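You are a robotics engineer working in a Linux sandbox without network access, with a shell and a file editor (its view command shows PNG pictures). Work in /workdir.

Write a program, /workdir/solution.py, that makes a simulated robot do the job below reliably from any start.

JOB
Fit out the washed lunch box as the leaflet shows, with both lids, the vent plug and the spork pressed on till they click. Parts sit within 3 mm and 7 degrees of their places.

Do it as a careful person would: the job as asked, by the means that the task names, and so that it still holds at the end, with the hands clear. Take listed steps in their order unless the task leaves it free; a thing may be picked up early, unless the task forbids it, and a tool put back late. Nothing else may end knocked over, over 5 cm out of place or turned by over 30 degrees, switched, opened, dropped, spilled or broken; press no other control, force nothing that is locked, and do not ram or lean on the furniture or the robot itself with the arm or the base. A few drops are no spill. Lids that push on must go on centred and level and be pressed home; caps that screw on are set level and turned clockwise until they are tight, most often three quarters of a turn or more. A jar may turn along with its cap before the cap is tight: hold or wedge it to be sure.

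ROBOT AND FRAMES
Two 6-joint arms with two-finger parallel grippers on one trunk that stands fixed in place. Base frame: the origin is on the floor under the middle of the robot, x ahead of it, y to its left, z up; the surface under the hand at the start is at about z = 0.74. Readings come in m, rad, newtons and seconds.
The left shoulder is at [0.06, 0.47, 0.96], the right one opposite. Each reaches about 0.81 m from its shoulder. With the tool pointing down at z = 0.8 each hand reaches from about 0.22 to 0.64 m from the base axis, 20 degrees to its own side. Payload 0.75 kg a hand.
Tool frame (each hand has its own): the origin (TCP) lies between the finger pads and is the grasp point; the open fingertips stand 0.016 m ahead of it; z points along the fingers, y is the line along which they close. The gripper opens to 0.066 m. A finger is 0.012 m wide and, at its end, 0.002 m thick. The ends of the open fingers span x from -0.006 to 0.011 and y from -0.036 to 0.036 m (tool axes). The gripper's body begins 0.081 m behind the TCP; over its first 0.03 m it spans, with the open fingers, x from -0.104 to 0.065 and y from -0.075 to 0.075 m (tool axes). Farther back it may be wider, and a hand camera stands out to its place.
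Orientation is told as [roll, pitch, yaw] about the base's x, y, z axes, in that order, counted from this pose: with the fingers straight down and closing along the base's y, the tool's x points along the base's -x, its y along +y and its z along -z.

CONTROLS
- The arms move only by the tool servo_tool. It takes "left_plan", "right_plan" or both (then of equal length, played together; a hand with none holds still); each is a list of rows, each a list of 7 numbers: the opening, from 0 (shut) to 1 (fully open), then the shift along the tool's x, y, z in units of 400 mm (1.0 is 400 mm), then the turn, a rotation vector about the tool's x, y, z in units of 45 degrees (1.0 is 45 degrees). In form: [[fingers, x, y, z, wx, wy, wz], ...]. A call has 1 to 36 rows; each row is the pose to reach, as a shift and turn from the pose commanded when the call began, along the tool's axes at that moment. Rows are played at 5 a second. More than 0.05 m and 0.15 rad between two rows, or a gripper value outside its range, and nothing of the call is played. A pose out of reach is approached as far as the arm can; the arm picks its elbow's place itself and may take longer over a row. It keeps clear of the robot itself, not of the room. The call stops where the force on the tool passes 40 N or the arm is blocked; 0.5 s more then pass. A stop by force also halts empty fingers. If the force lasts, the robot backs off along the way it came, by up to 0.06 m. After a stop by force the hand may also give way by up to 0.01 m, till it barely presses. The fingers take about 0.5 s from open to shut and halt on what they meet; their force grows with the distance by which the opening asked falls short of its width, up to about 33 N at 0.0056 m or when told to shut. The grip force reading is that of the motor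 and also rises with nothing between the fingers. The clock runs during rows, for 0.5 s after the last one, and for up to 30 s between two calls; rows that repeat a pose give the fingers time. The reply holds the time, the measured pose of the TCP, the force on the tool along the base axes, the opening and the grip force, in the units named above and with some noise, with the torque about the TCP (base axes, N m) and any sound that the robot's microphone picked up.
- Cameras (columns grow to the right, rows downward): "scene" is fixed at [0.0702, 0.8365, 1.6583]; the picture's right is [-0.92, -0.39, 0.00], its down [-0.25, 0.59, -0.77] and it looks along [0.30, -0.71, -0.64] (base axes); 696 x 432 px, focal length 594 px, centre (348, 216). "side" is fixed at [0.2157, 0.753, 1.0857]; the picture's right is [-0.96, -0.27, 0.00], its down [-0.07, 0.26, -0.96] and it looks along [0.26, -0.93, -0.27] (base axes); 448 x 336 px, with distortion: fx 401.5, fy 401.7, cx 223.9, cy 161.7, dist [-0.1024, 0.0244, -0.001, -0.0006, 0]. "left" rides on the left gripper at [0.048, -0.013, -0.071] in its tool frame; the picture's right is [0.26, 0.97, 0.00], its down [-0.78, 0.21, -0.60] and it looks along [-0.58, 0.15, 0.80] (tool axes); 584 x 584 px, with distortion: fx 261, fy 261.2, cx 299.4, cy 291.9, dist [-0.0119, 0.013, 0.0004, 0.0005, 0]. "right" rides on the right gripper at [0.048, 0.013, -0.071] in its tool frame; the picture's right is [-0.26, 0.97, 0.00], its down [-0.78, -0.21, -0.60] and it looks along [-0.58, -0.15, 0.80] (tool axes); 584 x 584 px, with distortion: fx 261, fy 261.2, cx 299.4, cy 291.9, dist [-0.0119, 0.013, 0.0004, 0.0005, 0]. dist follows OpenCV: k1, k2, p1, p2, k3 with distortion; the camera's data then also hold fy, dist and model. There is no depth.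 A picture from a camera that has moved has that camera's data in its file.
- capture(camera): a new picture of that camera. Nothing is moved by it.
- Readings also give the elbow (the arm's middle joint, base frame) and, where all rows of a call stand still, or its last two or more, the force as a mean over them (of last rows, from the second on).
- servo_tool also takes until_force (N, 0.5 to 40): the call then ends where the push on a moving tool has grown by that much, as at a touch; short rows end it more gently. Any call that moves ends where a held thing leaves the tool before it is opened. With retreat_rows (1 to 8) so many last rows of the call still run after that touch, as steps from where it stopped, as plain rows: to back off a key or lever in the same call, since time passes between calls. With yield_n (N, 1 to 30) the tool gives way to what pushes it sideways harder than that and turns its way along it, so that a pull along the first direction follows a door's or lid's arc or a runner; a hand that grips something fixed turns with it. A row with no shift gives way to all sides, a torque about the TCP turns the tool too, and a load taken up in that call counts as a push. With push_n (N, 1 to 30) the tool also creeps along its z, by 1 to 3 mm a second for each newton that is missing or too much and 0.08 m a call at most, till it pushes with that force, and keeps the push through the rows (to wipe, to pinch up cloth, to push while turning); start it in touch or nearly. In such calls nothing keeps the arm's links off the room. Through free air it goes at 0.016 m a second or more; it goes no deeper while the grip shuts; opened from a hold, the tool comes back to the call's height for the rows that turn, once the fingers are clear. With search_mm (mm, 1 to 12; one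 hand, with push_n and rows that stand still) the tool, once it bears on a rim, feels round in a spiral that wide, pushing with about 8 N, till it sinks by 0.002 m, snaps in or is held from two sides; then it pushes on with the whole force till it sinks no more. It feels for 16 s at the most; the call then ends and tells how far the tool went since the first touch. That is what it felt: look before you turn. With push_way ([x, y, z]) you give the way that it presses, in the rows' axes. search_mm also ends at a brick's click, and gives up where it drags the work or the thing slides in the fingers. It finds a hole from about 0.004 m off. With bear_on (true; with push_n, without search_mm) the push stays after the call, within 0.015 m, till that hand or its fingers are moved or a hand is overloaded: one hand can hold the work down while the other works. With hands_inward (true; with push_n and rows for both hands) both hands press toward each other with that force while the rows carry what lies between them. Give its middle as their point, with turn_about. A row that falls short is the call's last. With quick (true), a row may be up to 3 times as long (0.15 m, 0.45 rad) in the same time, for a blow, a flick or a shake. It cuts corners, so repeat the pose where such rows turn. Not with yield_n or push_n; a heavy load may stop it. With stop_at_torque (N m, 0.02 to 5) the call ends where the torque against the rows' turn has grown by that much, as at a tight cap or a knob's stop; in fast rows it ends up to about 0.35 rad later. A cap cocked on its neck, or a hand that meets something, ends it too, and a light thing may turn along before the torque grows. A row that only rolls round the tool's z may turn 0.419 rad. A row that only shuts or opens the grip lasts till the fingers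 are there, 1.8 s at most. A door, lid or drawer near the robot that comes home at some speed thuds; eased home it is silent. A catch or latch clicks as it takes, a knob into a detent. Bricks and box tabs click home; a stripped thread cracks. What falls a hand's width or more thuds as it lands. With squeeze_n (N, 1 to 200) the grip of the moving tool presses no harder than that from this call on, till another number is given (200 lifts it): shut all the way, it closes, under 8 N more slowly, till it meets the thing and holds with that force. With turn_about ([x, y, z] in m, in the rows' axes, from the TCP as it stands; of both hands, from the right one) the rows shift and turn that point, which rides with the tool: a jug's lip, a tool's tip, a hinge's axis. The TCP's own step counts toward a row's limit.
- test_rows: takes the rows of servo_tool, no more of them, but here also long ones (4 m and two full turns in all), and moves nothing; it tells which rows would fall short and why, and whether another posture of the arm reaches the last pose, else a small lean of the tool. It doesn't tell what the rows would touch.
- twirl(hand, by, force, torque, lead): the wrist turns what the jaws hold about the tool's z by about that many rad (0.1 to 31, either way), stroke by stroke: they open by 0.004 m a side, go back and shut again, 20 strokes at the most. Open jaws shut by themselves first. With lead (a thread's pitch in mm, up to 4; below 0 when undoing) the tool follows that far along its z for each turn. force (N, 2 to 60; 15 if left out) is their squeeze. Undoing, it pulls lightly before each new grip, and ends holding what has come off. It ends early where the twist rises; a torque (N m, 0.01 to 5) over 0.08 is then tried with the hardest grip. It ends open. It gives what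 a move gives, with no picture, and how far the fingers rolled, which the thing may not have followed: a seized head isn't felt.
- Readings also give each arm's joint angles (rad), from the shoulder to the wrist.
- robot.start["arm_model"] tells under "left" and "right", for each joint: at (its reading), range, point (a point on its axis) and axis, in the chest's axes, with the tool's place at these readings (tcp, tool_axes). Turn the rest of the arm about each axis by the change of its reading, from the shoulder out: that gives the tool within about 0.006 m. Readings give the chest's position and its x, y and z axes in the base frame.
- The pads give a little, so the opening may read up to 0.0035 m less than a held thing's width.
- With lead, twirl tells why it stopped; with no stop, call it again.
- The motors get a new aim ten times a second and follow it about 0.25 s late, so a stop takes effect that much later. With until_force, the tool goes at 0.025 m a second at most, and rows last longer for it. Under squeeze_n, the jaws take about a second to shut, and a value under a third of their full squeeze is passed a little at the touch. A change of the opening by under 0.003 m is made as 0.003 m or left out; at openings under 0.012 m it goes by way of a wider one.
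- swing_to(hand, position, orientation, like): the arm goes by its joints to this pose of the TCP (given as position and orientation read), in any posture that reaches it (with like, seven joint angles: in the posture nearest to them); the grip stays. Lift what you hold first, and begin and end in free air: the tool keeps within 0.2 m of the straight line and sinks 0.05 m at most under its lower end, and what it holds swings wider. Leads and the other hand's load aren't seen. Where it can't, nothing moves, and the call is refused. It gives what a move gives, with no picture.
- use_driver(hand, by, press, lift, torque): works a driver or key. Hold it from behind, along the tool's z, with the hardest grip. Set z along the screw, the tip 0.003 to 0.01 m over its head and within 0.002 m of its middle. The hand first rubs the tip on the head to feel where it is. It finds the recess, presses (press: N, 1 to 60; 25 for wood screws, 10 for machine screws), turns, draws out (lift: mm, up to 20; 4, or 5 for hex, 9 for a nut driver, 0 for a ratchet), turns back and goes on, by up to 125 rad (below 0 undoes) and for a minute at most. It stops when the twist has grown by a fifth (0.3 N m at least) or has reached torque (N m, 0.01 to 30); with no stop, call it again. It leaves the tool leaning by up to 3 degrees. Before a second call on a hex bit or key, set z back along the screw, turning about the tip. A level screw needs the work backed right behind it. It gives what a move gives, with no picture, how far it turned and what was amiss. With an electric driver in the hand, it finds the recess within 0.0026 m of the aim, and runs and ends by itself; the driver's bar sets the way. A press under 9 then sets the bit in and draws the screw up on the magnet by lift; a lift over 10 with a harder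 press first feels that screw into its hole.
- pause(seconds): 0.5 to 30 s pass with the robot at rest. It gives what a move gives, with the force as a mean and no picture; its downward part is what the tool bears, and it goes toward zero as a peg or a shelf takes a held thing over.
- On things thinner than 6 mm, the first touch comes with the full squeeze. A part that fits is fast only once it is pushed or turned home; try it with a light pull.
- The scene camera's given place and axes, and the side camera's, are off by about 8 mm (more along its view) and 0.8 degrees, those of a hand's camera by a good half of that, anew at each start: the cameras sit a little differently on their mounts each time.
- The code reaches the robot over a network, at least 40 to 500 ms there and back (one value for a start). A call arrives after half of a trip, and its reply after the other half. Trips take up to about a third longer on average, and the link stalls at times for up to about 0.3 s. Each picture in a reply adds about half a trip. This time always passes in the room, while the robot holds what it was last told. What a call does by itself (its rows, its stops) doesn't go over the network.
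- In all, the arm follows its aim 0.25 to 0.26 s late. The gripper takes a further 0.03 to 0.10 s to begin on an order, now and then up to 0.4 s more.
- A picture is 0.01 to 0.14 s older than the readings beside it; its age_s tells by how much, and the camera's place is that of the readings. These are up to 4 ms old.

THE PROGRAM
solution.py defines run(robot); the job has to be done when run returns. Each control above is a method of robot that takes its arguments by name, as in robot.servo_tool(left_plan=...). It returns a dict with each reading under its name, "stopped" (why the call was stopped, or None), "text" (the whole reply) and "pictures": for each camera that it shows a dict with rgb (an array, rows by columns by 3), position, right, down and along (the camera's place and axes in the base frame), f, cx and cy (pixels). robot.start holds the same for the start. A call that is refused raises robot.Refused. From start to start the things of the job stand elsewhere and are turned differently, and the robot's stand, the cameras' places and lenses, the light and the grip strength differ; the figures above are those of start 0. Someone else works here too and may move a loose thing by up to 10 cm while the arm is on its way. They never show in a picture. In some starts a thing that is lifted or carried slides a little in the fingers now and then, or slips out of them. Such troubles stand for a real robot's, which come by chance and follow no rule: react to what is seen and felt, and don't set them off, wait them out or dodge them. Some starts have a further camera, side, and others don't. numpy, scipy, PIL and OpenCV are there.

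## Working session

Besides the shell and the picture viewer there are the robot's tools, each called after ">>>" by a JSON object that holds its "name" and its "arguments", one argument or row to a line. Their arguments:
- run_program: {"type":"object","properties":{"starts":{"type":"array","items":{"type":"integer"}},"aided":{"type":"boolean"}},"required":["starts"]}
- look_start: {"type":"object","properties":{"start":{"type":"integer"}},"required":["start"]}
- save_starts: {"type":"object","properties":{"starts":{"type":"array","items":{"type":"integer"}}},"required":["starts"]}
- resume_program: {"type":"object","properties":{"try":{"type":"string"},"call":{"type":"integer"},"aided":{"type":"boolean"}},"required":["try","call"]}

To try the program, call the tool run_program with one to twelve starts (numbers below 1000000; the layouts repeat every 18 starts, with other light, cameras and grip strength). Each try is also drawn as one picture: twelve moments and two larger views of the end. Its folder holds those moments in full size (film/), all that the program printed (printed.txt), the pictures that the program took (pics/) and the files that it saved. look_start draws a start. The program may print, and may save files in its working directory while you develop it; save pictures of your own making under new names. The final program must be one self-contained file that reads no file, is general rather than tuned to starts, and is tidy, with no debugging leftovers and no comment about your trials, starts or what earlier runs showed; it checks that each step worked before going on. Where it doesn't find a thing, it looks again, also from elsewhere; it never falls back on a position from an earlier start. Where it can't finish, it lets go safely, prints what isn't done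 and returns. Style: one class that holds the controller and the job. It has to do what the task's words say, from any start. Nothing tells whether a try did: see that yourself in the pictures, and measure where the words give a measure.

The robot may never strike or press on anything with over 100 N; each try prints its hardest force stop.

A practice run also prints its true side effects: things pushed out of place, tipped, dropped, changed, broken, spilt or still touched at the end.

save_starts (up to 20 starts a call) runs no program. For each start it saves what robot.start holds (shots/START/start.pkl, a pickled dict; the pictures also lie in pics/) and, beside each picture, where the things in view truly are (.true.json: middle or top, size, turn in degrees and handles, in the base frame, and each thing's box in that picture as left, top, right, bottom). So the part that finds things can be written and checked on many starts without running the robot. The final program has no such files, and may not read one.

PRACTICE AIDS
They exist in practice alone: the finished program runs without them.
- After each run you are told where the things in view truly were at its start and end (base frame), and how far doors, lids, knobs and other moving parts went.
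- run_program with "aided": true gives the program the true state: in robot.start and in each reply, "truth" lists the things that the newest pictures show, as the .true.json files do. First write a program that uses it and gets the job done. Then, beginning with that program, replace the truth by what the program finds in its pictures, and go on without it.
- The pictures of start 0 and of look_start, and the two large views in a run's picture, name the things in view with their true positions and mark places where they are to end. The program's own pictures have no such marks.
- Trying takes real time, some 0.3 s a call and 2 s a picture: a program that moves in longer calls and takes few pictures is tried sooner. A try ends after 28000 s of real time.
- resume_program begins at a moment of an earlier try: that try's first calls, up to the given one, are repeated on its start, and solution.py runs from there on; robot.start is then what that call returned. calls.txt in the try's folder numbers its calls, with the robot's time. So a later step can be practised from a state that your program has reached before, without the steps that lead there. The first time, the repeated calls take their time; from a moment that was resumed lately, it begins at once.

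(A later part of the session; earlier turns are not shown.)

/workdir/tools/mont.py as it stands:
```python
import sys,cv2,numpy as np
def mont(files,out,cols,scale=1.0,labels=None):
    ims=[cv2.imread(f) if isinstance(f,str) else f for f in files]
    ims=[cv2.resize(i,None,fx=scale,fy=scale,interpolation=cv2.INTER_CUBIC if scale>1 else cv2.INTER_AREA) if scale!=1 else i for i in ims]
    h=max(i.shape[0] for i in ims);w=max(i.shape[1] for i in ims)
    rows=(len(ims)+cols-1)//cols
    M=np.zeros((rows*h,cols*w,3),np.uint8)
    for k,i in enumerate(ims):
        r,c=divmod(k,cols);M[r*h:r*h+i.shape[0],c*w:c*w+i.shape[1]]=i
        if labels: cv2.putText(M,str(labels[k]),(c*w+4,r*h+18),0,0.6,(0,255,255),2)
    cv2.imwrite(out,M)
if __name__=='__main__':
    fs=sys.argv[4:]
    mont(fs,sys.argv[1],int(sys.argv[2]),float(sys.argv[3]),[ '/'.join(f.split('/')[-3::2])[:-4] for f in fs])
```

```bash
cd /workdir; cat src/d_survey.py src/e_plan.py
```

```text
    # ------------------------------------------------------------ finding things

    def discover(self, view, name, spread=None):
        """The best fit of a thing anywhere in the picture, or None."""
        model, found = SHAPES[name], []
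        mask = np.uint8(self.colour_map(view, model.pieces[0].colour) > 0.5) & (1 - view.fingers)
        _, _, stats, middles = cv2.connectedComponentsWithStats(
            cv2.morphologyEx(mask, cv2.MORPH_CLOSE, np.ones((3, 3), np.uint8)))
        points = model.pieces[0].points
        for foot in (self.fitted[name][2, 3],) if name in self.fitted else FEET.get(name, (0,)):
            spots = self.ground(view, middles, TABLE + foot + points[:, 2].mean())
            scale = view.focal[0] / norm(spots - self.camera(view)[:3, 3], axis=1)
            extent = stats[:, 2:4].max(1) / scale / norm(np.ptp(points, axis=0))
            likely = ((extent > 0.3) & (extent < 1.7) & (stats[:, 4] > 25)
                      & (spots[:, :2] > WORKSPACE[0]).all(1) & (spots[:, :2] < WORKSPACE[1]).all(1))
            for index in sorted(np.flatnonzero(likely[1:]) + 1, key=lambda k: -stats[k, 4])[:6]:
                for flip in (0, np.pi) if model.symmetry == 360 else (0,):
                    pose = level(*spots[index, :2], TABLE + foot, flip)
                    pose = pose @ frame(position=-points.mean(0) * (1, 1, 0))
                    yaws = np.arange(-90, 90, 10) * DEG if model.symmetry else (0,)
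                    fit = self.search(view, name, pose, 0.01 + 0.25 * model.size.max(), yaws, spread)
                    if self.credible(name, fit) and self.stands_free(name, fit.pose):
                        found.append(fit)
        return max(found, key=lambda fit: fit.count * fit.support, default=None)

    @staticmethod
    def credible(name, fit):
        return fit.support > 0.55 and fit.count >= (40 if SHAPES[name].size.max() > 0.1 else 12)

    def stands_free(self, name, pose):
        """Rules out the leaflet's pictures, and the box's ring in place of the pot."""
        if self.leaflet is not None and apply(inv(self.leaflet), pose[None, :3, 3])[0, 0] > 0:
            return False
        return name != "pot" or "box" not in self.where or (
            abs(apply(inv(self.where["box"]), pose[None, :3, 3])[0, :2]) > (0.095, 0.06)).any()

    def find_step(self, views, near, far):
        """The straight line across the table, between near and far, behind which it gets brighter."""
        x, y = np.arange(near, far, 0.002), np.arange(-0.4, 0.35, 0.01)
        points = np.stack(np.broadcast_arrays(x[:, None], y, TABLE), -1)
        shades = []
        for view in views:
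            pixels = self.project(view, apply(inv(self.camera(view)), points))
            shade = np.log(self.sample(view.hsv[..., 2].copy(), pixels) + 5)
            unseen = ((pixels < 0) | (pixels > view.image.shape[1::-1])).any(-1) | (self.sample(view.fingers, pixels) > 0)
            shade[unseen] = np.nan
            shades.append(np.clip(shade[4:] - shade[:-4], -0.6, 0.6))
        rise = np.float32(np.nansum(shades, 0) / np.maximum(np.isfinite(shades).sum(0), 1))
        yaws = np.arange(-20, 20.1, 0.5) * DEG
        rows = np.arange(len(rise))[:, None, None] - np.tan(yaws)[:, None] * y / 0.002
        lines = self.sample(rise, np.stack(np.broadcast_arrays(np.arange(len(y)), rows), -1)).reshape(rows.shape)
        row, turned = np.unravel_index(np.maximum(lines - 0.15, 0).sum(-1).argmax(), rows.shape[:2])
        return level(x[row + 2], 0, TABLE, yaws[turned])

    def viewpoint(self, hand, target, distance, roll=0.0, lean=0.0):
        """A pose from which the camera has the target above the fingers in its picture."""
        toward = np.arctan2(*(target - SHOULDER[hand])[1::-1])
        rolls, leans = np.mgrid[-150:151:15, -10:61:5].reshape(2, -1) * DEG
        poses = (frame(pointing(toward + rolls, leans, toward), target)
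                 @ frame(position=(0.14 * distance - 0.048, 0, 0.071 - distance)))
        cost = abs(leans - lean) + 0.4 * abs(rolls - roll) + 30 * np.maximum(0, SAFE_HEIGHT - poses[:, 2, 3])
        cost += 10 * (self.slack(hand, poses) < 0.02) + 10 * (self.gap_to_leaflet(poses) < 0.02)
        return poses[cost.argmin()]

    def gap_to_leaflet(self, poses):
        if self.leaflet is None:
            return np.ones(poses.shape[:-2])
        points = apply(inv(self.leaflet) @ poses, GRIPPER_BODY)
        return (LEAFLET_SLOPE * points[..., 2] - points[..., 0]).min(-1)

    def look_at(self, hand, target, distance, **options):
        self.travel(hand, self.viewpoint(hand, np.asarray(target), distance, **options))
        return self.look(hand)

    def travel(self, hand, goal):
        """Go to a pose over the top of everything, with the other hand out of the way."""
        other = HANDS[hand == "left"]
        if norm(self.arms[other].goal[:3, 3] - PARKED[other][:3, 3]) > 0.02:
            self.transfer(other, PARKED[other])
        self.transfer(hand, goal)

    def transfer(self, hand, goal):
        start = self.arms[hand].goal
        poses = [raised(pose, SAFE_HEIGHT - pose[2, 3]) for pose in (start, goal) if pose[2, 3] < SAFE_HEIGHT - 0.005]
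        self.move(hand, *(self.within_reach(hand, pose) for pose in poses + [goal]))

    def within_reach(self, hand, pose):
        """The pose, drawn toward the shoulder or pushed away from it as far as the joints demand."""
        inward = (SHOULDER[hand] - pose[:3, 3]) * (1, 1, 0)
        shares = np.outer(np.linspace(0, 0.25, 51), (1, -1)).ravel()
        poses = frame(position=np.outer(shares, inward)) @ pose
        return poses[np.argmax(self.slack(hand, poses) > 0)]

    def park(self, hand):
        """Go to the side, where an absolute move makes sure of the commanded pose."""
        self.transfer(hand, PARKED[hand])
        aim = tool_pose(hand, self.arms[hand].aim)
        tilt = aim[:3, :3] @ DOWN
        orientation = [np.arctan2(tilt[2, 1], tilt[2, 2]), -np.arcsin(tilt[2, 0]), yaw_of(tilt)]
        self.reading = self.robot.swing_to(hand=hand, position=aim[:3, 3].tolist(),
                                           orientation=[float(angle) for angle in orientation])

    def free_hands(self):
        return [hand for hand in HANDS if not self.arms[hand].held]

    def overview(self, hand, roll=0, lean=15):
        """Pictures of the hand's half of the table."""
        side = np.sign(SHOULDER[hand][1])
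        for x, y, own_roll in ((0.35, 0.32, 30), (0.54, 0.3, 15), (0.54, 0.06, 30), (0.35, 0.06, 45)):
            yield self.look_at(hand, (x, side * y, TABLE), 0.36, roll=side * (own_roll + roll) * DEG, lean=lean * DEG)

    def sweep(self, spot=None):
        """Pictures of a spot, and then of the whole table from ever other sides."""
        hands = self.free_hands()
        if spot is not None:
            hands.sort(key=lambda hand: norm(spot - SHOULDER[hand]))
            for roll in (0, 100, -100):
                yield self.look_at(hands[0], spot, 0.3, roll=roll * DEG)
        for roll, lean in ((0, 15), (-120, 0), (100, 30)):
            for hand in hands:
                yield from self.overview(hand, roll, lean)

    def survey(self):
        """Calibrate both arms on the box, and find everything on the table."""
        views = []
        for hand in HANDS:
            self.park(hand)
            self.set_opening(hand, FULL_OPENING)
        for hand in HANDS[::-1]:
            views += self.overview(hand)
            self.calibrate_camera(views[-4:])
        for view in views:
            self.sight_box(view)
        if "box" not in self.where and not any(self.sight_box(view) for view in self.sweep()):
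            raise RuntimeError("the box is not to be found")
        close = []
        for hand in HANDS:
            for roll, lean, distance in CALIBRATION_VIEWS:
                close.append(self.look_at(hand, self.where["box"][:3, 3] + (0, 0, 0.03), distance,
                                          roll=roll * DEG, lean=lean * DEG))
                self.sight_box(close[-1])
        self.table_edge = self.find_step(views + close, 0.1, 0.34)
        self.leaflet = self.find_step(views + close, 0.56, 0.82)
        for name in (*SEATS, "rack"):
            fits = [fit for fit in (self.discover(view, name) for view in views) if fit]
            if fits:
                self.record(name, max(fits, key=lambda fit: fit.count * fit.support).pose)
        for name in SEATS:
            if name not in self.where:
                self.locate(name)

    def record(self, name, pose):
        """Note where a thing was found; a fitted one tells where the box is."""
        if name in self.fitted:
            self.where["box"] = pose @ inv(self.fitted[name])
        else:
            self.where[name] = pose
            self.feet[name] = min(FEET.get(name, (0,)), key=lambda z: abs(TABLE + z - pose[2, 3]))

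    def sight_box(self, view):
        fit = self.search(view, "box", self.where["box"], 0.04, spread=LOOSE) if "box" in self.where else None
        if fit:
            flipped = self.fit(view, "box", fit.pose @ frame(about(2, np.pi)), LOOSE, reaches=(3, 2.5))
            fit = flipped if flipped.count > fit.count + 8 else fit
        if not fit or not self.credible("box", fit):
            fit = self.discover(view, "box", LOOSE)
        if fit:
            seen = inv(self.camera(view)) @ fit.pose
            self.note_box(view, fit)
            self.calibrate()
            self.where["box"] = flatten(self.camera(view) @ seen, TABLE)
        return fit is not None

    def inspect(self, name):
        """Look at a thing from close by, and tell its ends apart."""
        target = self.scene()[name][:3, 3]
        hand = min(self.free_hands(), key=lambda hand: norm(target - SHOULDER[hand]))
        view = self.look_at(hand, target + (0, 0, 0.02), 0.1 + 0.55 * max(SHAPES[name].size.max(), 0.09))
        if not self.track(view, name, 0.03):
            return False
        self.turned_round(view, name)
        return True

    def locate(self, name):
        """Make sure where a thing is; search for it if it is not where it was last seen."""
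        last = self.scene().get(name)
        if last is not None and self.inspect(name):
            return
        for view in self.sweep(None if last is None else last[:3, 3]):
            fit = self.discover(view, name)
            if fit:
                self.record(name, fit.pose)
                if self.inspect(name):
                    return
        raise RuntimeError(f"the {name} is not to be found")

    # ------------------------------------------------------------ planning

    def clearance(self, poses, opening, scene):
        """How far the gripper stays from the things when it comes down to these poses."""
        points, room = gripper(opening)
        least = (apply(poses, points)[..., 2] - room).min(-1) - TABLE + 0.002
        for name, pose in scene.items():
            if norm(poses[..., :2, 3] - pose[:2, 3], axis=-1).min() > 0.28:
                continue
            local = np.float32(apply(inv(pose) @ poses, points))
            for low, high in SHAPES[name].solids:
                radius = 0 if SHAPES[name].symmetry else high[0]
                x, y = (abs(local[..., k] - (low[k] + high[k]) / 2) - (high[k] - low[k]) / 2 + radius for k in (0, 1))
                beside = np.hypot(np.maximum(x, 0), np.maximum(y, 0)) + np.minimum(np.maximum(x, y), 0) - radius
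                least = np.minimum(least, (np.maximum(beside, local[..., 2] - high[2]) - room).min(-1))
        return least

    def crowding(self, poses, opening, scene):
        gap = self.clearance(poses, opening, scene)
        return np.where(gap > 0.5 * MM, 3 * ramp(gap, 6 * MM, 0) ** 2, np.inf)

    def strain(self, hand, poses, lift):
        """Cost of tool poses, and of lifting from them: a stretched arm and a leaning tool are clumsy."""
        errors = self.arms[hand].errors
        wrist = poses[..., :3, 3] - WRIST_TO_TOOL * poses[..., :3, 2] - SHOULDER[hand] - errors[6:9]
        stretch = np.maximum(norm(wrist, axis=-1), norm(wrist + (0, 0, lift), axis=-1))
        cost = (np.maximum(stretch - 0.56, 0) / 0.015) ** 2 + (1 + poses[..., 2, 2]) * 12
        return np.where(stretch < 0.6, cost, np.inf)

    def access(self, hand, tools, lift, opening, scene):
        """Cost of coming down to these tool poses."""
        cost = self.strain(hand, tools, lift)
        near = np.isfinite(cost)
        if near.any():
            tools = tools[near]
            joints = self.joints_for(hand, np.array([tools, raised(tools, lift)]))
            free = ((joints > JOINT_LOW) & (joints < JOINT_HIGH)).all((0, 2)) & (self.gap_to_leaflet(tools) > 0.012)
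            cost[near] += np.where(free, 0.08 * joints[0, :, 5] ** 2 + self.crowding(tools, opening, scene), np.inf)
        return cost

    def others(self, name):
        return {other: pose for other, pose in self.scene().items() if other != name}

    @staticmethod
    def grips_at(name, pose):
        """Tool poses of each grip on each of a thing's equal turns."""
        return (pose @ SHAPES[name].turns)[:, None] @ HANDLING[name].grips

    def holder(self, name):
        return next((hand for hand in HANDS if self.arms[hand].held == name), None)

    def pick_cost(self, hand, name):
        arm, how, tools = self.arms[hand], HANDLING[name], self.grips_at(name, self.scene()[name])
        if not arm.held and not self.holder(name):
            return self.access(hand, tools, LIFT, how.width + how.gap, self.others(name))
        cost = np.full(tools.shape[:2], np.inf)
        if arm.held == name:
            cost[0, arm.choice] = 0
        return cost

    def put_cost(self, hand, name, target, lift):
        how = HANDLING[name]
        return self.access(hand, self.grips_at(name, target), lift, how.width + how.release, self.others(name))

    def plan(self, name, target, lift, picks):
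        """The best way to take a thing to the target with one grip, or None."""
        plans = []
        for hand, pick in picks.items():
            if np.isfinite(pick).any():
                put = self.put_cost(hand, name, target, lift)
                costs = pick.min(0) + put.min(0)
                best, turns = costs.argmin(), SHAPES[name].turns
                plans.append(SimpleNamespace(
                    hand=hand, cost=costs[best], choice=best, grip=HANDLING[name].grips[best],
                    source=self.scene()[name] @ turns[pick[:, best].argmin()], turn=turns[put[:, best].argmin()]))
        return min((plan for plan in plans if np.isfinite(plan.cost)), key=lambda plan: plan.cost, default=None)

    def plan_fitting(self, name):
        place = SEATS[name]
        return self.plan(name, raised(self.seat_pose(name), place.drop), place.stops[0] - place.drop, self.picks(name))

    def picks(self, name):
        return {hand: self.pick_cost(hand, name) for hand in HANDS}

    def seat_pose(self, name, box=None):
        """Where a part belongs, with the box where it is or at these poses."""
        host = SEATS[name].host
        if host == "box":
            return (self.where["box"] if box is None else box) @ SEATS[name].pose
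        return (self.scene()[host] if box is None else self.seat_pose(host, box)) @ SEATS[name].pose

    @staticmethod
    def apart(name, poses, other, pose):
        """Gap between the footprints of two things, at least."""
        offset = inv(pose) @ poses
        turned, shift = offset[..., :2, :2], offset[..., :2, 3]
        own, theirs = SHAPES[name].size[:2] / 2, SHAPES[other].size[:2] / 2
        along_theirs = abs(shift) - theirs - (abs(turned) @ own if SHAPES[name].symmetry else own)
        along_own = (abs(np.einsum("...ij,...i->...j", turned, shift)) - own
                     - (theirs @ abs(turned) if SHAPES[other].symmetry else theirs))
        return np.maximum(along_theirs, along_own).max(-1)

    def table_spots(self, name, pitch, half_width, yaws):
        """Poses at which a thing stands well on the table and short of the leaflet."""
        x, y, yaw = (values.ravel() for values in np.meshgrid(
            np.arange(0.24, 0.6, pitch), np.arange(-half_width, half_width, pitch), yaws))
        poses = level(x, y, TABLE, yaw)
        corners = grid((-500, 500), (-500, 500), 0) * SHAPES[name].size
        return poses[(apply(inv(self.table_edge) @ poses, corners)[..., 0].min(-1) > 0.012)
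                     & (apply(inv(self.leaflet) @ poses, corners)[..., 0].max(-1) < -0.03)]

    def reach_cost(self, hand, name, poses, lift, crowding=0):
        """Cost of each grip at each of many poses, by the arm's reach alone."""
        grips = SHAPES[name].turns[:, None] @ HANDLING[name].grips
        return (self.strain(hand, poses[:, None, None] @ grips, lift) + crowding).min(1)

    def fitting_cost(self, name, boxes):
        """Cost of fitting a part with the box at each of these poses; a small part may be put down on the way."""
        order = list(SEATS)
        home = level(0, 0)
        scene = {"box": home, **{part: self.seat_pose(part, home) for part in order[:order.index(name)]}}
        tools = self.grips_at(name, raised(self.seat_pose(name, home), SEATS[name].drop))
        crowding = self.crowding(tools, HANDLING[name].width + HANDLING[name].release, scene)
        picks = np.array([pick.min(0) for pick in self.picks(name).values()])[:, None]
        puts = np.array([self.reach_cost(hand, name, self.seat_pose(name, boxes), SEATS[name].stops[0], crowding)
                         for hand in HANDS])
        detour = 4 + min(picks.min(), 10) if name in SMALL_PARTS else 30
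        return np.minimum((picks + puts).min((0, 2)), np.minimum(detour + puts.min((0, 2)), 60))

    def rehearse(self, box, in_the_way):
        """Cost of the rest of the job with the box at this pose, with all obstacles and joint limits."""
        future, cost = copy(self), 0
        future.where = {name: pose for name, pose in {**self.where, "box": box}.items() if name not in in_the_way}
        future.fitted = dict(self.fitted)
        for name in (name for name in SEATS if name not in self.fitted):
            place, seat = SEATS[name], future.seat_pose(name)
            puts = np.array([future.put_cost(hand, name, raised(seat, place.drop), place.stops[0] - place.drop).min(0)
                             for hand in HANDS])
            picks = np.zeros_like(puts) if name in in_the_way else np.array([pick.min(0) for pick in future.picks(name).values()])
            detour = 4 + picks.min() + puts.min() if name in SMALL_PARTS else np.inf
            cost += min((picks + puts).min(), detour, 60)
            future.fitted[name] = inv(box) @ seat
            future.where.pop(name, None)
        return cost

    def work_place(self):
        """Where the box should stand for the arms to reach what is left to do, and the parts in the way."""
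        boxes = self.table_spots("box", 0.012, 0.13, np.arange(0, 360, 15) * DEG)
        boxes = np.concatenate([[self.where["box"]], boxes[boxes[:, 0, 3] < 0.5]])
        blocks = {name: self.apart("box", boxes, name, pose) < ROOM.get(name, 0.025)
                  for name, pose in self.where.items() if name != "box"}
        picks = self.picks("box")
        moving = 3 + sum(np.where(block, 4 if name in SMALL_PARTS else np.inf, 0) for name, block in blocks.items())
        moving[0] = 0
        free = np.flatnonzero(np.isfinite(moving))
        cost = moving[free] + sum(self.fitting_cost(name, boxes[free]) for name in SEATS if name not in self.fitted)
        cost[1:] += np.min([(pick.min(0) + self.reach_cost(hand, "box", boxes[free[1:]], LIFT)).min(1)
                            for hand, pick in picks.items()], 0) / 2
        rehearsed = {}
        while len(rehearsed) < 30 and free[cost.argmin()] not in rehearsed:
            index = free[cost.argmin()]
            in_the_way = [name for name, block in blocks.items() if index and block[index]]
            plan = self.plan("box", boxes[index], LIFT, picks) if index else SimpleNamespace(cost=0)
            exact = moving[index] + plan.cost / 2 + self.rehearse(boxes[index], in_the_way) if plan else 500
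            offsets = inv(boxes[index]) @ boxes[free]
            alike = (norm(offsets[:, :2, 3], axis=1) < 0.03) & (abs(yaw_of(offsets)) < 5 * DEG)
            cost[alike] = np.maximum(cost[alike], exact + 0.01 * (free[alike] != index))
            rehearsed[index] = exact, boxes[index] if index else None, in_the_way
        return min(rehearsed.values(), key=lambda entry: entry[0])[1:]

    def resting_place(self, name, box):
        """A free spot to which a small part can be taken, and from which it can be fitted."""
        yaws = np.arange(0, 180, 30) * DEG if SHAPES[name].symmetry else (0,)
        spots = self.table_spots(name, 0.02, 0.34, yaws)
        scene = list(self.others(name).items()) + [("box", box)]
        gap = np.min([self.apart(name, spots, other, pose) for other, pose in scene], 0)
        spots, cost = spots[gap > 0.028], 3 * ramp(gap[gap > 0.028], 0.06, 0.028)
        picks, seat = self.picks(name), self.seat_pose(name, box)[None]
        rests = {hand: self.reach_cost(hand, name, spots, LIFT) for hand in HANDS}
        cost += np.min([(picks[hand].min(0) + rests[hand]).min(1) for hand in HANDS], 0)
        tidy = 10 * ramp(-HANDLING[name].grips[:, 2, 2], np.cos(15 * DEG), np.cos(40 * DEG))
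        onward = [(rests[hand] + tidy + self.reach_cost(hand, name, seat, SEATS[name].stops[0])).min(1) for hand in HANDS]
        cost += np.minimum(np.min(onward, 0), 20) + 3 * norm(spots[:, :2, 3] - self.scene()[name][:2, 3], axis=1)
        for spot in spots[np.argsort(cost)[:20]]:
            plan = self.plan(name, spot, LIFT, picks)
            if plan:
                return spot, plan
        return None, None

    def rack_cost(self, shift):
        """Cost of taking the dividers out of the rack if it were shifted so."""
        racked = {name: shift @ self.where[name] for name in DIVIDERS if name in self.where}
        scene, cost = {**self.scene(), **racked, "rack": shift @ self.where["rack"]}, 0
        for name, pose in racked.items():
            how, others = HANDLING[name], {other: scene[other] for other in scene if other != name}
            cost += min(40, *(self.access(hand, self.grips_at(name, pose), LIFT, how.width + how.gap, others).min()
                              for hand in HANDS))
        return cost

    def plan_towing(self):
        """How to draw the rack a little nearer by one of its dividers, or None if that gains nothing."""
        plans, still = [], self.rack_cost(np.eye(4))
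        around = {name: pose for name, pose in self.where.items() if name not in (*DIVIDERS, "rack")}
        name = min((name for name in DIVIDERS if name in self.where), key=lambda name: self.where[name][0, 3])
        pose = self.where[name]
        tools = ((pose @ level(0, 0, 0, np.array([0, np.pi])))[:, None] @ TAB.grips).reshape(-1, 4, 4)
        picks = {hand: self.access(hand, tools, LIFT, TAB.width + TAB.gap, self.others(name)) for hand in self.free_hands()}
        for way, yaw in np.mgrid[-40:41:10, -21:22:7].reshape(2, -1).T * (MM, DEG):
            shift = pose @ level(0, way, 0, yaw) @ inv(pose)
            rack = shift @ self.where["rack"]
            offset = inv(self.rack_home) @ rack
            if (norm(offset[:2, 3]) > 0.042 or abs(yaw_of(offset)) > 22 * DEG or rack[0, 3] > self.where["rack"][0, 3]
                    or any(self.apart("rack", rack, other, place) < 0.008 for other, place in around.items())):
                continue
            gain = still - self.rack_cost(shift) - 20 * abs(way) - 2 * abs(yaw)
            for hand, pick in picks.items() if gain > 3 else ():
                costs = pick + self.access(hand, shift @ tools, LIFT, TAB.width + TAB.release, around)
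                plans.append(SimpleNamespace(hand=hand, name=name, grip=inv(pose) @ tools[costs.argmin()],
                                             way=way, yaw=yaw, cost=0.2 * costs.min() - gain))
        return min((plan for plan in plans if plan.cost < 0), key=lambda plan: plan.cost, default=None)
```

```bash
cd /workdir; cat src/f_hand.py src/g_job.py; cat tools/devjob.py; cat tools/build.sh tools/lg.sh; cat solution.py
```

```text
    # ------------------------------------------------------------ handling

    def track(self, view, name, radius=0.012):
        """Update a thing's pose from a picture; tells whether it is there."""
        foot = self.fitted[name][2, 3] if name in self.fitted else self.feet.get(name, 0)
        fit = self.search(view, name, flatten(self.scene()[name], TABLE + foot), radius)
        self.note("track", name, fit.count, fit.support, step_of(inv(self.scene()[name]) @ fit.pose), fit.doubt)  #dev
        if not self.credible(name, fit):
            return False
        self.record(name, fit.pose)
        return True

    def turned_round(self, view, name):
        """Tell the ends of a thing apart; true if they had been mistaken."""
        if SHAPES[name].symmetry != 360:
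            return False
        fits = [self.fit(view, name, self.scene()[name] @ frame(about(2, flip))) for flip in (0, np.pi)]
        self.note("flip", [(f.count, round(float(f.support), 2)) for f in fits])  #dev
        if fits[1].count * fits[1].support <= fits[0].count * fits[0].support + 2:
            return False
        self.record(name, fits[1].pose)
        return True

    def check_grip(self, view, fresh=False):
        """Measure how the held thing lies in the fingers; tells whether it has slid or tilted there."""
        arm, tool = self.arms[view.hand], self.true_pose(view.hand, view.joints)
        pads = tool @ frame(position=PAD - (0, 0, 0.003))

        def refit(drop, tilt, spread, reaches):
            start = raised(pads, -drop * MM) @ frame(about(1, tilt * DEG))
            fit = self.fit(view, arm.held, start @ inv(pads) @ tool @ inv(arm.grip), spread, pivot=start, reaches=reaches)
            fit.merit = fit.count * (1 - 0.002 * abs(drop) - 0.003 * abs(tilt) - 0.03 * (drop * tilt != 0))
            return fit

        fit = steady = refit(0, 0, SLIPPED, (7, 4, 2.5)) if fresh else refit(0, 0, IN_HAND, (3, 2.5))
        if steady.support < 0.7 or (steady.count < 150 and steady.support < 0.9):
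            tilts = (0, -4, 4, -8, 8, -14, 14) + ((-22, 22, -32, 32) if steady.support < 0.5 else ())
            fit = max((refit(drop, tilt, SLIPPED, (4, 2.5)) for drop in (0, 3, 6, 9, -3) for tilt in tilts),
                      key=lambda fit: fit.merit)
        if fit.merit < 1.06 * steady.count + 3:
            fit = steady
        self.note("grip", arm.held, steady.count, steady.support, steady.step, *(() if fit is steady else ("SLID", fit.count, fit.support, step_of(inv(pads) @ fit.pose @ arm.grip @ inv(tool) @ pads))))  #dev
        if fit.support < 0.35 or fit.count < 12:
            raise RuntimeError(f"the {arm.held} is not seen in the fingers")
        if fit is not steady or fit.support > 0.75:
            spin = 0 if SHAPES[arm.held].symmetry else yaw_of(arm.grip @ inv(tool) @ fit.pose)
            arm.grip = frame(about(2, spin)) @ inv(fit.pose) @ tool
        return fit is not steady

    def holds(self, hand):
        return abs(self.reading[hand + "_width"] - HANDLING[self.arms[hand].held].width + MM) < 2 * MM

    def straddle(self, hand, name, grip, opening):
        """Bring the open fingers down on both sides of a thing; returns the tool's goal."""
        goal = self.where[name] @ grip
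        self.travel(hand, raised(goal, SAFE_HEIGHT - goal[2, 3]))
        self.set_opening(hand, opening)
        self.move(hand, raised(goal, LIFT))
        view = self.look(hand)
        if not self.track(view, name) or self.turned_round(view, name):
            raise RuntimeError(f"the {name} does not lie as expected")
        goal = self.where[name] @ grip
        self.approach(hand, raised(goal, LIFT - 0.012), 2 * MM)
        if not self.lower(hand, goal, 1 * MM):
            raise RuntimeError(f"the fingers do not get down beside the {name}")
        self.relax(hand)
        return goal

    def pick(self, name, plan):
        hand, arm, how = plan.hand, self.arms[plan.hand], HANDLING[name]
        self.where[name] = plan.source
        goal = self.straddle(hand, name, plan.grip, how.width + how.gap)
        along = (inv(goal) @ self.tool(hand))[:3, 3] * (1, 0, 1)
        width = self.set_opening(hand, 0)
        tilt = turn_of((inv(goal) @ self.tool(hand))[:3, :3])[1]
        self.note("closed", width / MM, np.r_[along], tilt / DEG, self.reading[hand + "_gripper_force"])  #dev
        if abs(width - how.width + MM) > 2 * MM:
            raise RuntimeError(f"the fingers did not close on the {name}")
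        arm.held, arm.choice, arm.grip = name, plan.choice, plan.grip @ frame(about(1, tilt), along)
        del self.where[name]
        self.rise(hand, LIFT)
        arm.goal = raised(goal, LIFT)
        self.check_grip(self.look(hand), fresh=True)

    def carry(self, hand, target):
        """Take the held thing, level and over the top of everything, to above the target."""
        arm, shoulder = self.arms[hand], SHOULDER[hand]
        start, goal = arm.goal, target @ arm.grip
        height = max(SAFE_HEIGHT - 0.02, goal[2, 3] + 0.012)
        first, last = (self.joints_for(hand, pose) for pose in (start, goal))
        swing = yaw_of(target @ inv(start @ inv(arm.grip)))
        rough = (last - first)[0] - (last - first)[5]
        swing = rough + wrap(swing - rough)
        share = np.linspace(0, 1, 4 + int(abs(swing) / 0.2))
        ends = [complex(*(pose[:2, 3] - shoulder[:2])) for pose in (start, goal)]
        spots = ends[0] * (ends[1] / ends[0]) ** share
        poses = frame(about(2, swing * (share - 1)) @ goal[:3, :3],
                      np.c_[spots.real + shoulder[0], spots.imag + shoulder[1], np.full(len(share), height)])
        return self.move(hand, *(self.within_reach(hand, pose) for pose in poses))

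    def track_veiled_box(self, view):
        """Update the box's pose from its outline, which shows faintly through the held lid."""
        box = flatten(self.where["box"], TABLE)
        fit = max((self.fit_pieces(view, VEILED_BOX, box @ level(x * MM, y * MM, 0), STANDING, self.others("box"))
                   for x in (0, -5, 5) for y in (0, -5, 5)), key=lambda fit: fit.count)
        self.note("veiled", fit.count, fit.support, step_of(inv(self.where["box"]) @ fit.pose), fit.doubt)  #dev
        if not self.credible("box", fit) or fit.doubt[:2].max() > 0.5 * MM:
            return False
        self.where["box"] = fit.pose
        return True

    def beacon(self):
        """The thing by which the box is located."""
        return "lid" if "lid" in self.fitted else "box"

    def sight(self, hand, radius=0.012):
        """Look at the held part and its host; tells whether the part has slid in the fingers."""
        view, name = self.look(hand), self.arms[hand].held
        slid, host = self.check_grip(view), self.beacon()
        if name != "lid":
            seen = self.track(view, host, radius)
        else:
            seen = (self.scene()[name] - self.seat_pose(name))[2, 3] < 0.03 or self.track_veiled_box(view)
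        if not seen:
            raise RuntimeError(f"the {host} is not where it was")
        return slid

    def line_up(self, hand, offset, height):
        """Hold the part at this height over its place, as the camera sees the two."""
        arm = self.arms[hand]
        for _ in range(4):
            self.approach(hand, raised(self.seat_pose(arm.held) @ offset, height) @ arm.grip, 0.8 * MM)
            self.sight(hand)
            arm.goal = raised(self.seat_pose(arm.held) @ offset, height) @ arm.grip
            miss = self.miss(hand)
            self.note("line up", height / MM, miss)  #dev
            if norm(miss[:2]) < 2 * MM and norm(miss[3:]) < 2.5 * DEG:
                self.lower(hand, arm.goal, 0.7 * MM)
                return
        raise RuntimeError(f"the {arm.held} does not line up with its place")

    def height_over_seat(self, hand):
        """How far the highest point of the held part's underside is above its place."""
        name = self.arms[hand].held
        corners = grid((-500, 500), (-500, 500), 0) * SHAPES[name].size
        return apply(inv(self.seat_pose(name)) @ self.scene()[name], corners)[:, 2].max()

    def slide_in(self, hand, offset):
        """Bring the part down to its place, looking on the way; tells whether it got there."""
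        arm, place = self.arms[hand], SEATS[self.arms[hand].held]

        def goal(height, skew=0.0):
            return raised(self.seat_pose(arm.held) @ offset @ frame(about(2, skew)), height) @ arm.grip

        if place.skew:
            skew = max((-place.skew, place.skew), key=lambda skew: self.slack(hand, goal(place.stops[0], skew)))
            self.line_up(hand, offset @ frame(about(2, skew)), place.stops[0])
            if not self.lower(hand, goal(place.stops[1], skew), 1 * MM, 0.005) or self.sight(hand):
                return False
            self.move(hand, goal(place.stops[1]))
            if self.sight(hand):
                return False
            self.lower(hand, goal(place.stops[1]), 0.6 * MM, 0.003)
            if self.lower(hand, goal(0.03), 1.5 * MM, 0.003):
                self.lower(hand, goal(place.drop or -0.008), 3 * MM, 0.005)
        else:
            self.line_up(hand, offset, place.stops[1])
            self.lower(hand, goal(-0.008), 3 * MM, 0.003)
            self.check_grip(self.look(hand))
        self.note("sunk", self.height_over_seat(hand) / MM, step_of(inv(self.seat_pose(arm.held) @ offset) @ self.scene()[arm.held]))  #dev
        return self.height_over_seat(hand) < place.within

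    def press(self, hand, most):
        """Push straight down, harder and harder, till it clicks."""
        arm, snaps, start = self.arms[hand], self.snaps, self.tool(hand)[2, 3]
        give = -jacobian(hand, self.joints(hand), self.working_point(hand))[2] / STIFFNESS
        for _ in range(14):
            wanted = most - self.reading[hand + "_wrist_force"][2]
            if self.snaps > snaps or wanted < 1 or self.tool(hand)[2, 3] < start - 0.005:
                break
            if not self.follow(hand, [arm.aim + min(wanted, 5) * give]):
                break
            self.note("  press", self.miss(hand), self.reading[hand + "_wrist_force"])  #dev

    def release(self, hand):
        """Let go and draw the hand up; returns where the thing was left."""
        arm, how = self.arms[hand], HANDLING[self.arms[hand].held]
        self.relax(hand)
        pose = arm.goal @ inv(arm.grip)
        arm.held = arm.grip = None
        self.set_opening(hand, how.width + how.release)
        self.rise(hand, 0.045)
        arm.goal = raised(arm.goal, 0.045)
        return pose

    def push_home(self, hand, name):
        """Press with the shut fingertips on the top of the part under them."""
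        arm, snaps = self.arms[hand], self.snaps
        self.set_opening(hand, 0)
        top = self.scene()[name][2, 3] + SHAPES[name].solids[:, 1, 2].max()
        goal = raised(arm.goal, top - apply(arm.goal, PAD[None])[0, 2])
        self.approach(hand, raised(goal, 0.009), 1 * MM)
        self.lower(hand, raised(goal, -0.008), 3 * MM, 0.003)
        self.press(hand, 38)
        self.relax(hand)
        self.rise(hand, LIFT)
        arm.goal = raised(goal, LIFT)
        if self.snaps > snaps:
            self.clicked.add(name)

    def insert(self, hand, name, turned):
        arm, place, snaps = self.arms[hand], SEATS[name], self.snaps
        hover = raised(self.seat_pose(name) @ turned, place.stops[0])
        if name == "lid":
            hover = frame(position=0.04 * (hover @ arm.grip)[:3, 0] * (1, 1, 0)) @ hover
        self.carry(hand, hover)
        self.sight(hand, 0.03)
        if name != "lid" and not place.skew:
            self.approach(hand, raised(self.seat_pose(name) @ turned, place.stops[0]) @ arm.grip, 1.5 * MM)
        for x, y in ((0, 0), (0, 0), (0, 1), (0, -1), (1, 0), (-1, 0)):
            if self.slide_in(hand, level(x * MM, y * MM, 0) @ turned):
                break
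            self.note("BLOCKED")  #dev
            self.rise(hand, place.stops[0 if place.skew else 1] + 0.006 - (self.scene()[name] - self.seat_pose(name))[2, 3])
        else:
            raise RuntimeError(f"the {name} does not go into its place")
        if place.clicks and self.snaps == snaps:
            self.press(hand, 22)
        self.release(hand)
        self.fitted[name] = inv(self.where["box"]) @ self.seat_pose(name)
        if self.snaps > snaps:
            self.clicked.add(name)
        self.note("snaps", self.snaps - snaps)  #dev

    def measure(self, view, name):
        """A fitted part's pose in the box, as the picture shows it, or None."""
        if not self.track(view, self.beacon()):
            return None
        fit = self.fit(view, name, self.scene()[name], SEATED, reaches=(4, 3, 2.5))
        self.note("measure", name, fit.count, fit.support, step_of(inv(self.seat_pose(name)) @ fit.pose), fit.doubt)  #dev
        return inv(self.where["box"]) @ fit.pose if self.credible(name, fit) else None

    def shift(self, name, target, plan):
        """Take a thing to another place on the table."""
        hand, arm = plan.hand, self.arms[plan.hand]
        self.pick(name, plan)
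        self.carry(hand, target @ plan.turn)
        self.check_grip(self.look(hand))
        goal = target @ plan.turn @ arm.grip
        self.approach(hand, raised(goal, 0.008), 2 * MM)
        self.lower(hand, raised(goal, -0.008), 4 * MM, 0.003)
        self.where[name] = flatten(self.release(hand), TABLE)
        return self.track(self.look(hand), name)

    def tow(self, plan):
        """Draw the rack along by a divider that stands between its pegs."""
        hand, arm = plan.hand, self.arms[plan.hand]
        self.straddle(hand, plan.name, plan.grip, TAB.width + TAB.gap)
        start = self.where[plan.name]
        width = self.set_opening(hand, 0, squeeze_n=12)
        self.note("tow", width / MM, plan.way / MM, plan.yaw / DEG)  #dev
        if abs(width - TAB.width) < 6 * MM:
            self.rise(hand, 0.005)
            for share in (0.25, 0.5, 0.75, 1):
                self.move(hand, start @ level(0, share * plan.way, 0.005, share * plan.yaw) @ plan.grip)
                self.note("  towed", self.miss(hand), self.reading[hand + "_wrist_force"])  #dev
            self.lower(hand, raised(arm.goal, -0.005), 4 * MM, 0.003)
            shift = flatten(self.tool(hand) @ inv(plan.grip), start[2, 3]) @ inv(start)
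            self.where.update({name: shift @ self.where[name] for name in (*DIVIDERS, "rack") if name in self.where})
        self.relax(hand)
        self.set_opening(hand, TAB.width + TAB.release, squeeze_n=200)
        self.rise(hand, LIFT)
        arm.goal = raised(arm.goal, LIFT)

    # ------------------------------------------------------------ the job

    def bring_rack_in_reach(self):
        for _ in range(2):
            if "rack" not in self.where or self.rack_cost(np.eye(4)) < 5:
                return
            for name in ("rack", *DIVIDERS):
                if name in self.where:
                    self.locate(name)
            self.rack_home = self.where["rack"] if self.rack_home is None else self.rack_home
            plan = self.plan_towing()
            if not plan:
                return
            self.tow(plan)

    def put_aside(self, name, box):
        """Take a small part to a spot that is handy for fitting it, and clear of the box's place."""
        self.locate(name)
        spot, plan = self.resting_place(name, box)
        if not plan:
            raise RuntimeError(f"there is no way to move the {name}")
        self.shift(name, spot, plan)

    def arrange(self):
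        """Bring the rack and the box to where the arms can work with them."""
        self.bring_rack_in_reach()
        place, in_the_way = self.work_place()
        if place is None:
            return
        for name in in_the_way:
            self.put_aside(name, place)
        self.locate("box")
        plan = self.plan("box", place, LIFT, self.picks("box"))
        if not plan:
            raise RuntimeError("the box is out of reach")
        self.shift("box", place, plan)

    def prepare(self, name):
        """Plan how to fit a part, moving it or the box first where that is needed."""
        held = self.holder(name)
        if not held:
            self.locate(name)
        plan = self.plan_fitting(name)
        if name in SMALL_PARTS and not held and (not plan or plan.cost > 6):
            self.put_aside(name, self.where["box"])
            plan = self.plan_fitting(name)
        if not plan:
            self.arrange()
            plan = self.plan_fitting(name)
        if not plan:
            raise RuntimeError(f"the {name} is out of reach")
        return plan

    def fit_part(self, name):
        place = SEATS[name]
        if name not in self.fitted:
            plan = self.prepare(name)
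            self.note("=====", name, plan.hand, plan.cost, np.degrees(np.arcsin(plan.grip[2, 0])))  #dev
            if not self.holder(name):
                self.pick(name, plan)
            self.insert(plan.hand, name, plan.turn)
            self.measure(self.look(plan.hand), name)
            for _ in range(2):
                if place.clicks and name not in self.clicked:
                    self.push_home(plan.hand, name)
                    self.measure(self.look(plan.hand), name)
        if place.clicks and name not in self.clicked:
            raise RuntimeError(f"the {name} has not clicked")

    def recover(self):
        """After a setback, free the hands that hold nothing properly, go up, and look for the box."""
        for hand, arm in self.arms.items():
            if arm.held and not self.holds(hand):
                name, arm.held = arm.held, None
                self.record(name, flatten(self.tool(hand) @ inv(arm.grip), TABLE))
            if not arm.held:
                self.set_opening(hand, min(self.reading[hand + "_width"] + 0.01, FULL_OPENING))
            if self.tool(hand)[2, 3] < SAFE_HEIGHT - 0.04:
                self.rise(hand, 0.04)
                arm.goal = self.tool(hand)
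        self.locate(self.beacon())

    def persist(self, step, *arguments):
        for attempt in range(5):
            try:
                if attempt:
                    self.recover()
                return step(*arguments)
            except (RuntimeError, self.robot.Refused) as setback:
                print(f"Setback: {setback}")
                if "is not to be found" in str(setback): raise  #dev
        raise RuntimeError("too many setbacks")

    def run(self):
        try:
            self.survey()
            self.stage("survey")  #dev
            self.persist(self.arrange)
            self.stage("arrange")  #dev
            for name in SEATS:
                self.persist(self.fit_part, name)
                self.stage(name)  #dev
            print("The lunch box is fitted out.")
        except (RuntimeError, self.robot.Refused) as trouble:
            print(f"Given up, {trouble}. Not done:", ", ".join(name for name in SEATS if name not in self.fitted))
        for hand in HANDS:
            self.transfer(hand, PARKED[hand])
"""logging wrapper used while developing"""
import sys,pickle,traceback,time
sys.path.insert(0,'/workdir/tools')
from off import *
class Tap:
    def __init__(s,robot): s.r=robot;s.start=robot.start;s.Refused=robot.Refused;s.calls=[];s.truth={t['name']:t for t in robot.start.get('truth',[])};s.job=None
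    def __getattr__(s,n):
        def f(**kw):
            r=getattr(s.r,n)(**kw);rec=dict(r);J=s.job
            for t in r.get('truth') or []: s.truth[t['name']]=t
            if rec.get('pictures'):
                rec['pictures']={k:{**p,'rgb':cv2.imencode('.png',p['rgb'])[1]} for k,p in rec['pictures'].items()}
            st=state(J) if J is not None and n=='capture' else None
            s.calls.append((n,kw,rec,st));return r
        return f
    def true(s,name): return tpose(list(s.truth.values()),name)
def state(J): return pickle.dumps({k:v for k,v in vars(J).items() if k not in('robot','views') and not callable(v) and not(k=='reading' and v is J.robot.start)})
def mark(J,T,label):
    J.reading=T.pause(seconds=.5);T.calls[-1]=T.calls[-1][:3]+(state(J),);print('MARK',label,len(T.calls))
def devrun(robot,body,cls=None,resume=None):
    T=Tap(robot)
    if resume:
        D=load(resume[0]);J=(cls or LunchBoxJob)(SimpleNamespace(start=D['start']));J.robot=T;vars(J).update(pickle.loads(D['calls'][resume[1]-1][3]));T.start=D['start']
        T.calls=D['calls'][:resume[1]]
        for c in T.calls:
            for t in c[2].get('truth') or []: T.truth[t['name']]=t
    else: J=(cls or LunchBoxJob)(T)
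    T.job=J
    try: body(J,T)
    except BaseException: traceback.print_exc(file=sys.stdout)
    finally: pickle.dump(dict(start=T.start,calls=T.calls,arms=J.arms,where=J.where),open('log.pkl','wb'))
def compare(J,T):
    G=J.where['box']@inv(T.true('box'))
    for n in SHAPES:
        t=T.true(n)
        if t is None: continue
        if n not in J.where: print('  MISSING',n);continue
        d=inv(G@t)@J.where[n];s=SHAPES[n].symmetry
        print('  %s %s yaw %.1f'%(n,(d[:3,3]/MM).round(1),((yaw_of(d)/DEG+s/2)%s-s/2) if s else 0),end=';')
    print()
def load(run):
    D=pickle.load(open(glob.glob(f'/workdir/runs/{run}*')[0]+'/log.pkl','rb'));return D
def shots(D): return [i for i,c in enumerate(D['calls']) if c[0]=='capture']
def viewat(D,i,final=False):
    """job state and view at call i"""
    J=LunchBoxJob(SimpleNamespace(start=D['start']));n,kw,rec,st=D['calls'][i];st=pickle.loads(st)
    if isinstance(st,dict): vars(J).update(st)
    else: J.arms,J.where,rd=st;J.reading=rd or J.reading
    if final:
        for h in HANDS: J.arms[h].errors=D['arms'][h].errors
    h=kw['camera'];p=dict(rec['pictures'][h]);p['rgb']=cv2.imdecode(p['rgb'],1)
    return J,J.view_of(h,p,J.reading[h+'_width']),rec.get('truth')
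def trace(D):
    """commanded and measured joints after every motion call"""
    J=LunchBoxJob(SimpleNamespace(start=D['start']));aim={h:J.read_pose(h) for h in HANDS};out=[]
    for i,(n,kw,rec,st) in enumerate(D['calls']):
        if n=='capture':continue
        J.reading=rec
        if n=='servo_tool':
            h=[k for k in kw if k.endswith('_plan')][0][:-5];aim[h]=aim[h]@nudge(np.array(kw[h+'_plan'][-1][1:])*ROW_UNITS)
            if rec['stopped']:aim[h]=J.read_pose(h)
            out.append(SimpleNamespace(i=i,h=h,cmd=joints_of(h,aim[h]),q=J.joints(h),aim=aim[h],pose=J.read_pose(h),rec=rec,rows=len(kw[h+'_plan'])))
    return out
np.set_printoptions(precision=1,suppress=True,linewidth=200)
def rel(T,name,host='box'):
    t=next(t for t in T.truth.values() if t['name']==TN.get(name,name));d=inv(T.true(host))@T.true(name);print('TRUE',name,d[:3,3]/MM,round(yaw_of(d)/DEG),'tilt',t['tilt'],t['foot_top_z'])
class DevJob(LunchBoxJob):
    def stage(s,label):
        T=s.robot
        if T.truth:
            if label=='survey': compare(s,T)
            elif label in SEATS:
                try: rel(T,label,'lid' if SEATS[label].host=='lid' else 'box')
                except Exception as e: print('no truth',e)
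        mark(s,T,label)
def full(robot,resume=None,body=None):
    import contextlib
    def rest(J,T):
        if not resume: return J.run()
        J.survey=lambda:None
        if resume[2:]!=('arrange',): J.arrange0=J.arrange
        first=J.persist
        def persist(step,*a):
            if step.__name__=='arrange' and resume[2:]!=('arrange',): return
            if a and a[0] in J.fitted and (not SEATS[a[0]].clicks or a[0] in J.clicked): return
            return first(step,*a)
        J.persist=persist;J.run()
    with open('full.txt','w',buffering=1) as f, contextlib.redirect_stdout(f): devrun(robot,body or rest,DevJob,resume and resume[:2])
    print(''.join(l for l in open('full.txt') if l.startswith(('Setback','Given','The lunch','Trace')))[-400:])
cd /workdir/src; cat $(ls [a-z]*_*.py | sort -t_ -k1,1) > /workdir/tools/job.py
grep -v "^\[[0-9]*\]     down\|lowered" /workdir/runs/$1/full.txt | cut -c1-${W:-150}
import sys; sys.path.insert(0,'/workdir/tools')
from devjob import *
def run(robot): full(robot)
```

View /workdir/start0/pics/000_scene.png

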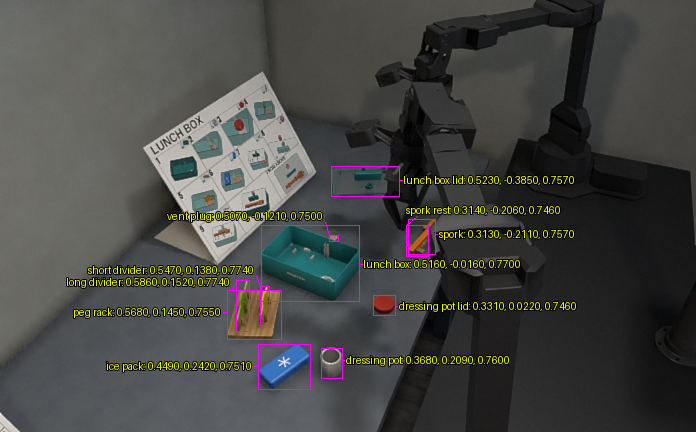

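```bash
cd /workdir; ls runs; cat tools/show.py; cat tools/off.py; ls tools
```

```text
002_start5
003_start0
004_start15
005_start12
006_start11
006_start3
006_start4
007_start11
007_start3
007_start4
008_start0
009_start0
009_start10
009_start3
010_start4
011_start4
012_start15
013_start15
014_start15
015_start15
016_start15
017_start15
018_start15
019_start15
020_start0
020_start1
020_start3
020_start8
"""show.py RUN call[:name,name] ... : pictures with fits redone"""
from devjob import *
D=load(sys.argv[1]);ims=[];sc=float(sys.argv[2])
for a in sys.argv[3:]:
    i,_,names=a.partition(':');i=str(min(k+1 for k in shots(D) if k+1>=int(i)));J,v,tr=viewat(D,int(i)-1);fits=[];J.robot=SimpleNamespace(calls=[0]*int(i))
    f0=J.fit_pieces
    def spy(*a,**k): fits.append(f0(*a,**k));return fits[-1]
    J.fit_pieces=spy;keep=[]
    for n in filter(None,names.replace('_',' ').split(',')):
        fits.clear();J.check_grip(v) if n=='g' else J.track(v,n);keep.append(max(fits,key=lambda f:f.count))
    im=pic(J,v,fits=keep,sc=sc,crop=(0,0,584,500));cv2.putText(im,i,(4,20),0,.7,(0,255,255),2);ims.append(im)
mont(ims,'../view/a.png',3 if len(ims)!=4 else 2)
import sys,pickle,glob,time,importlib
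sys.path.insert(0,'/workdir/tools')
from job import *
from mont import mont
np.set_printoptions(precision=2,suppress=True,linewidth=200)
TN={'box':'lunch box','pot':'dressing pot','pot lid':'dressing pot lid','lid':'lunch box lid','plug':'vent plug','rack':'peg rack','rest':'spork rest'}
def tpose(truth,name):
    t=next((t for t in truth if t['name']==TN.get(name,name)),None)
    return None if t is None else level(*t['centre'][:2],t['foot_top_z'][0],t['yaw']*DEG)
def old(run):
    D=pickle.load(open(glob.glob(f'/workdir/runs/{run}*')[0]+'/log.pkl','rb'))
    return LunchBoxJob(SimpleNamespace(start=D['start'])),D['log']
def oldview(J,e): return J.view_of(e['cam'],e['pic'],e['read'][e['cam']+'_width'])
def pic(J,v,things=(),fits=(),sc=1.5,crop=None,gain=None,fingers=False):
    g=gain or min(2.2,200/np.percentile(v.image,97))
    im=cv2.resize(np.clip(v.image[...,::-1]*g,0,255).astype(np.uint8),None,fx=sc,fy=sc,interpolation=cv2.INTER_CUBIC)
    def dot(p,c,r=.8):
        if np.isfinite(p).all(): cv2.circle(im,tuple(int(x) for x in ((p+.5)*sc-.5)*16),int(16*r),c,-1,cv2.LINE_AA,4)
    for n,pose in things:
        for pc in (SHAPES[n].pieces if isinstance(n,str) else n):
            for p in J.outline(v,pc.points,inv(J.camera(v))@pose)[1][::2]: dot(p,(255,0,255),.6)
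    for f in fits:
        for p,a in zip(f.edges,f.agrees): dot(p,(0,255,0) if a else (0,0,255),.6)
    if fingers: cv2.drawContours(im,cv2.findContours(cv2.resize(v.fingers,None,fx=sc,fy=sc),0,1)[0],-1,(0,255,255),1)
    if crop: im=im[max(0,int(crop[1]*sc)):int(crop[3]*sc),max(0,int(crop[0]*sc)):int(crop[2]*sc)]
    return im
def ss(s): return np.r_[s[:3]/MM,s[3:]/DEG]
def calib_old(run,h,idx,truthcal=True):
    J,L=old(run);J.calibrate_camera([oldview(J,L[i]) for i in idx][:3])
    for rep in range(2):
        J.sightings=[]
        for i in idx:
            v=oldview(J,L[i]);f=J.search(v,'box',tpose(L[i]['truth'],'box'),.04,spread=LOOSE);J.note_box(v,f);J.calibrate()
    return J,L
def ortho(J,views,poses,o,u,w,ur,wr,res=6,gain=1.5,grid=10):
    a=np.arange(ur[0],ur[1],1/res)+.5/res;b=np.arange(wr[1],wr[0],-1/res)-.5/res
    X=(np.array(o,float)+a[None,:,None]*np.array(u,float)+b[:,None,None]*np.array(w,float))/1000;st=[]
    for v,P in zip(views,poses):
        uv=J.project(v,apply(inv(J.camera(v))@P,X));im=J.sample(v.image,uv)[...,::-1].copy()
        im[~((uv>0).all(-1)&(uv<583).all(-1)&(J.sample(v.fingers,uv)==0))]=np.nan;st.append(im)
    import warnings;warnings.simplefilter('ignore')
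    im=np.clip(np.nan_to_num(np.nanmedian(st,0))*gain,0,255).astype(np.uint8);ov=im.copy()
    for x in range(int(np.ceil(ur[0]/grid))*grid,int(ur[1])+1,grid):
        c=int((x-ur[0])*res);cv2.line(ov,(c,0),(c,im.shape[0]),(0,255,255),1)
        for m in (im,ov):cv2.putText(m,str(x),(c+2,12),0,.42,(255,255,255),1)
    for y in range(int(np.ceil(wr[0]/grid))*grid,int(wr[1])+1,grid):
        c=int((wr[1]-y)*res);cv2.line(ov,(0,c),(im.shape[1],c),(0,255,255),1)
        for m in (im,ov):cv2.putText(m,str(y),(2,c-2),0,.42,(255,255,255),1)
    return cv2.addWeighted(im,.72,ov,.28,0)
__pycache__
build.sh
bundle.py
c1.py
c2.py
col.py
dev.py
devjob.py
f1.py
f2.py
f3.py
job.py
lay.py
lay2.py
lg.sh
meas.py
mont.py
o1.py
o2.py
o3.py
o4.py
o5.py
o6.py
off.py
p1.py
plan.py
show.py
showh.py
showlog.py
slips.py
t1.py
t10.py
t11.py
t12.py
t13.py
t14.py
t15.py
t16.py
t2.py
t3.py
t4.py
t5.py
t6.py
t7.py
t8.py
t9.py
vis.py
```

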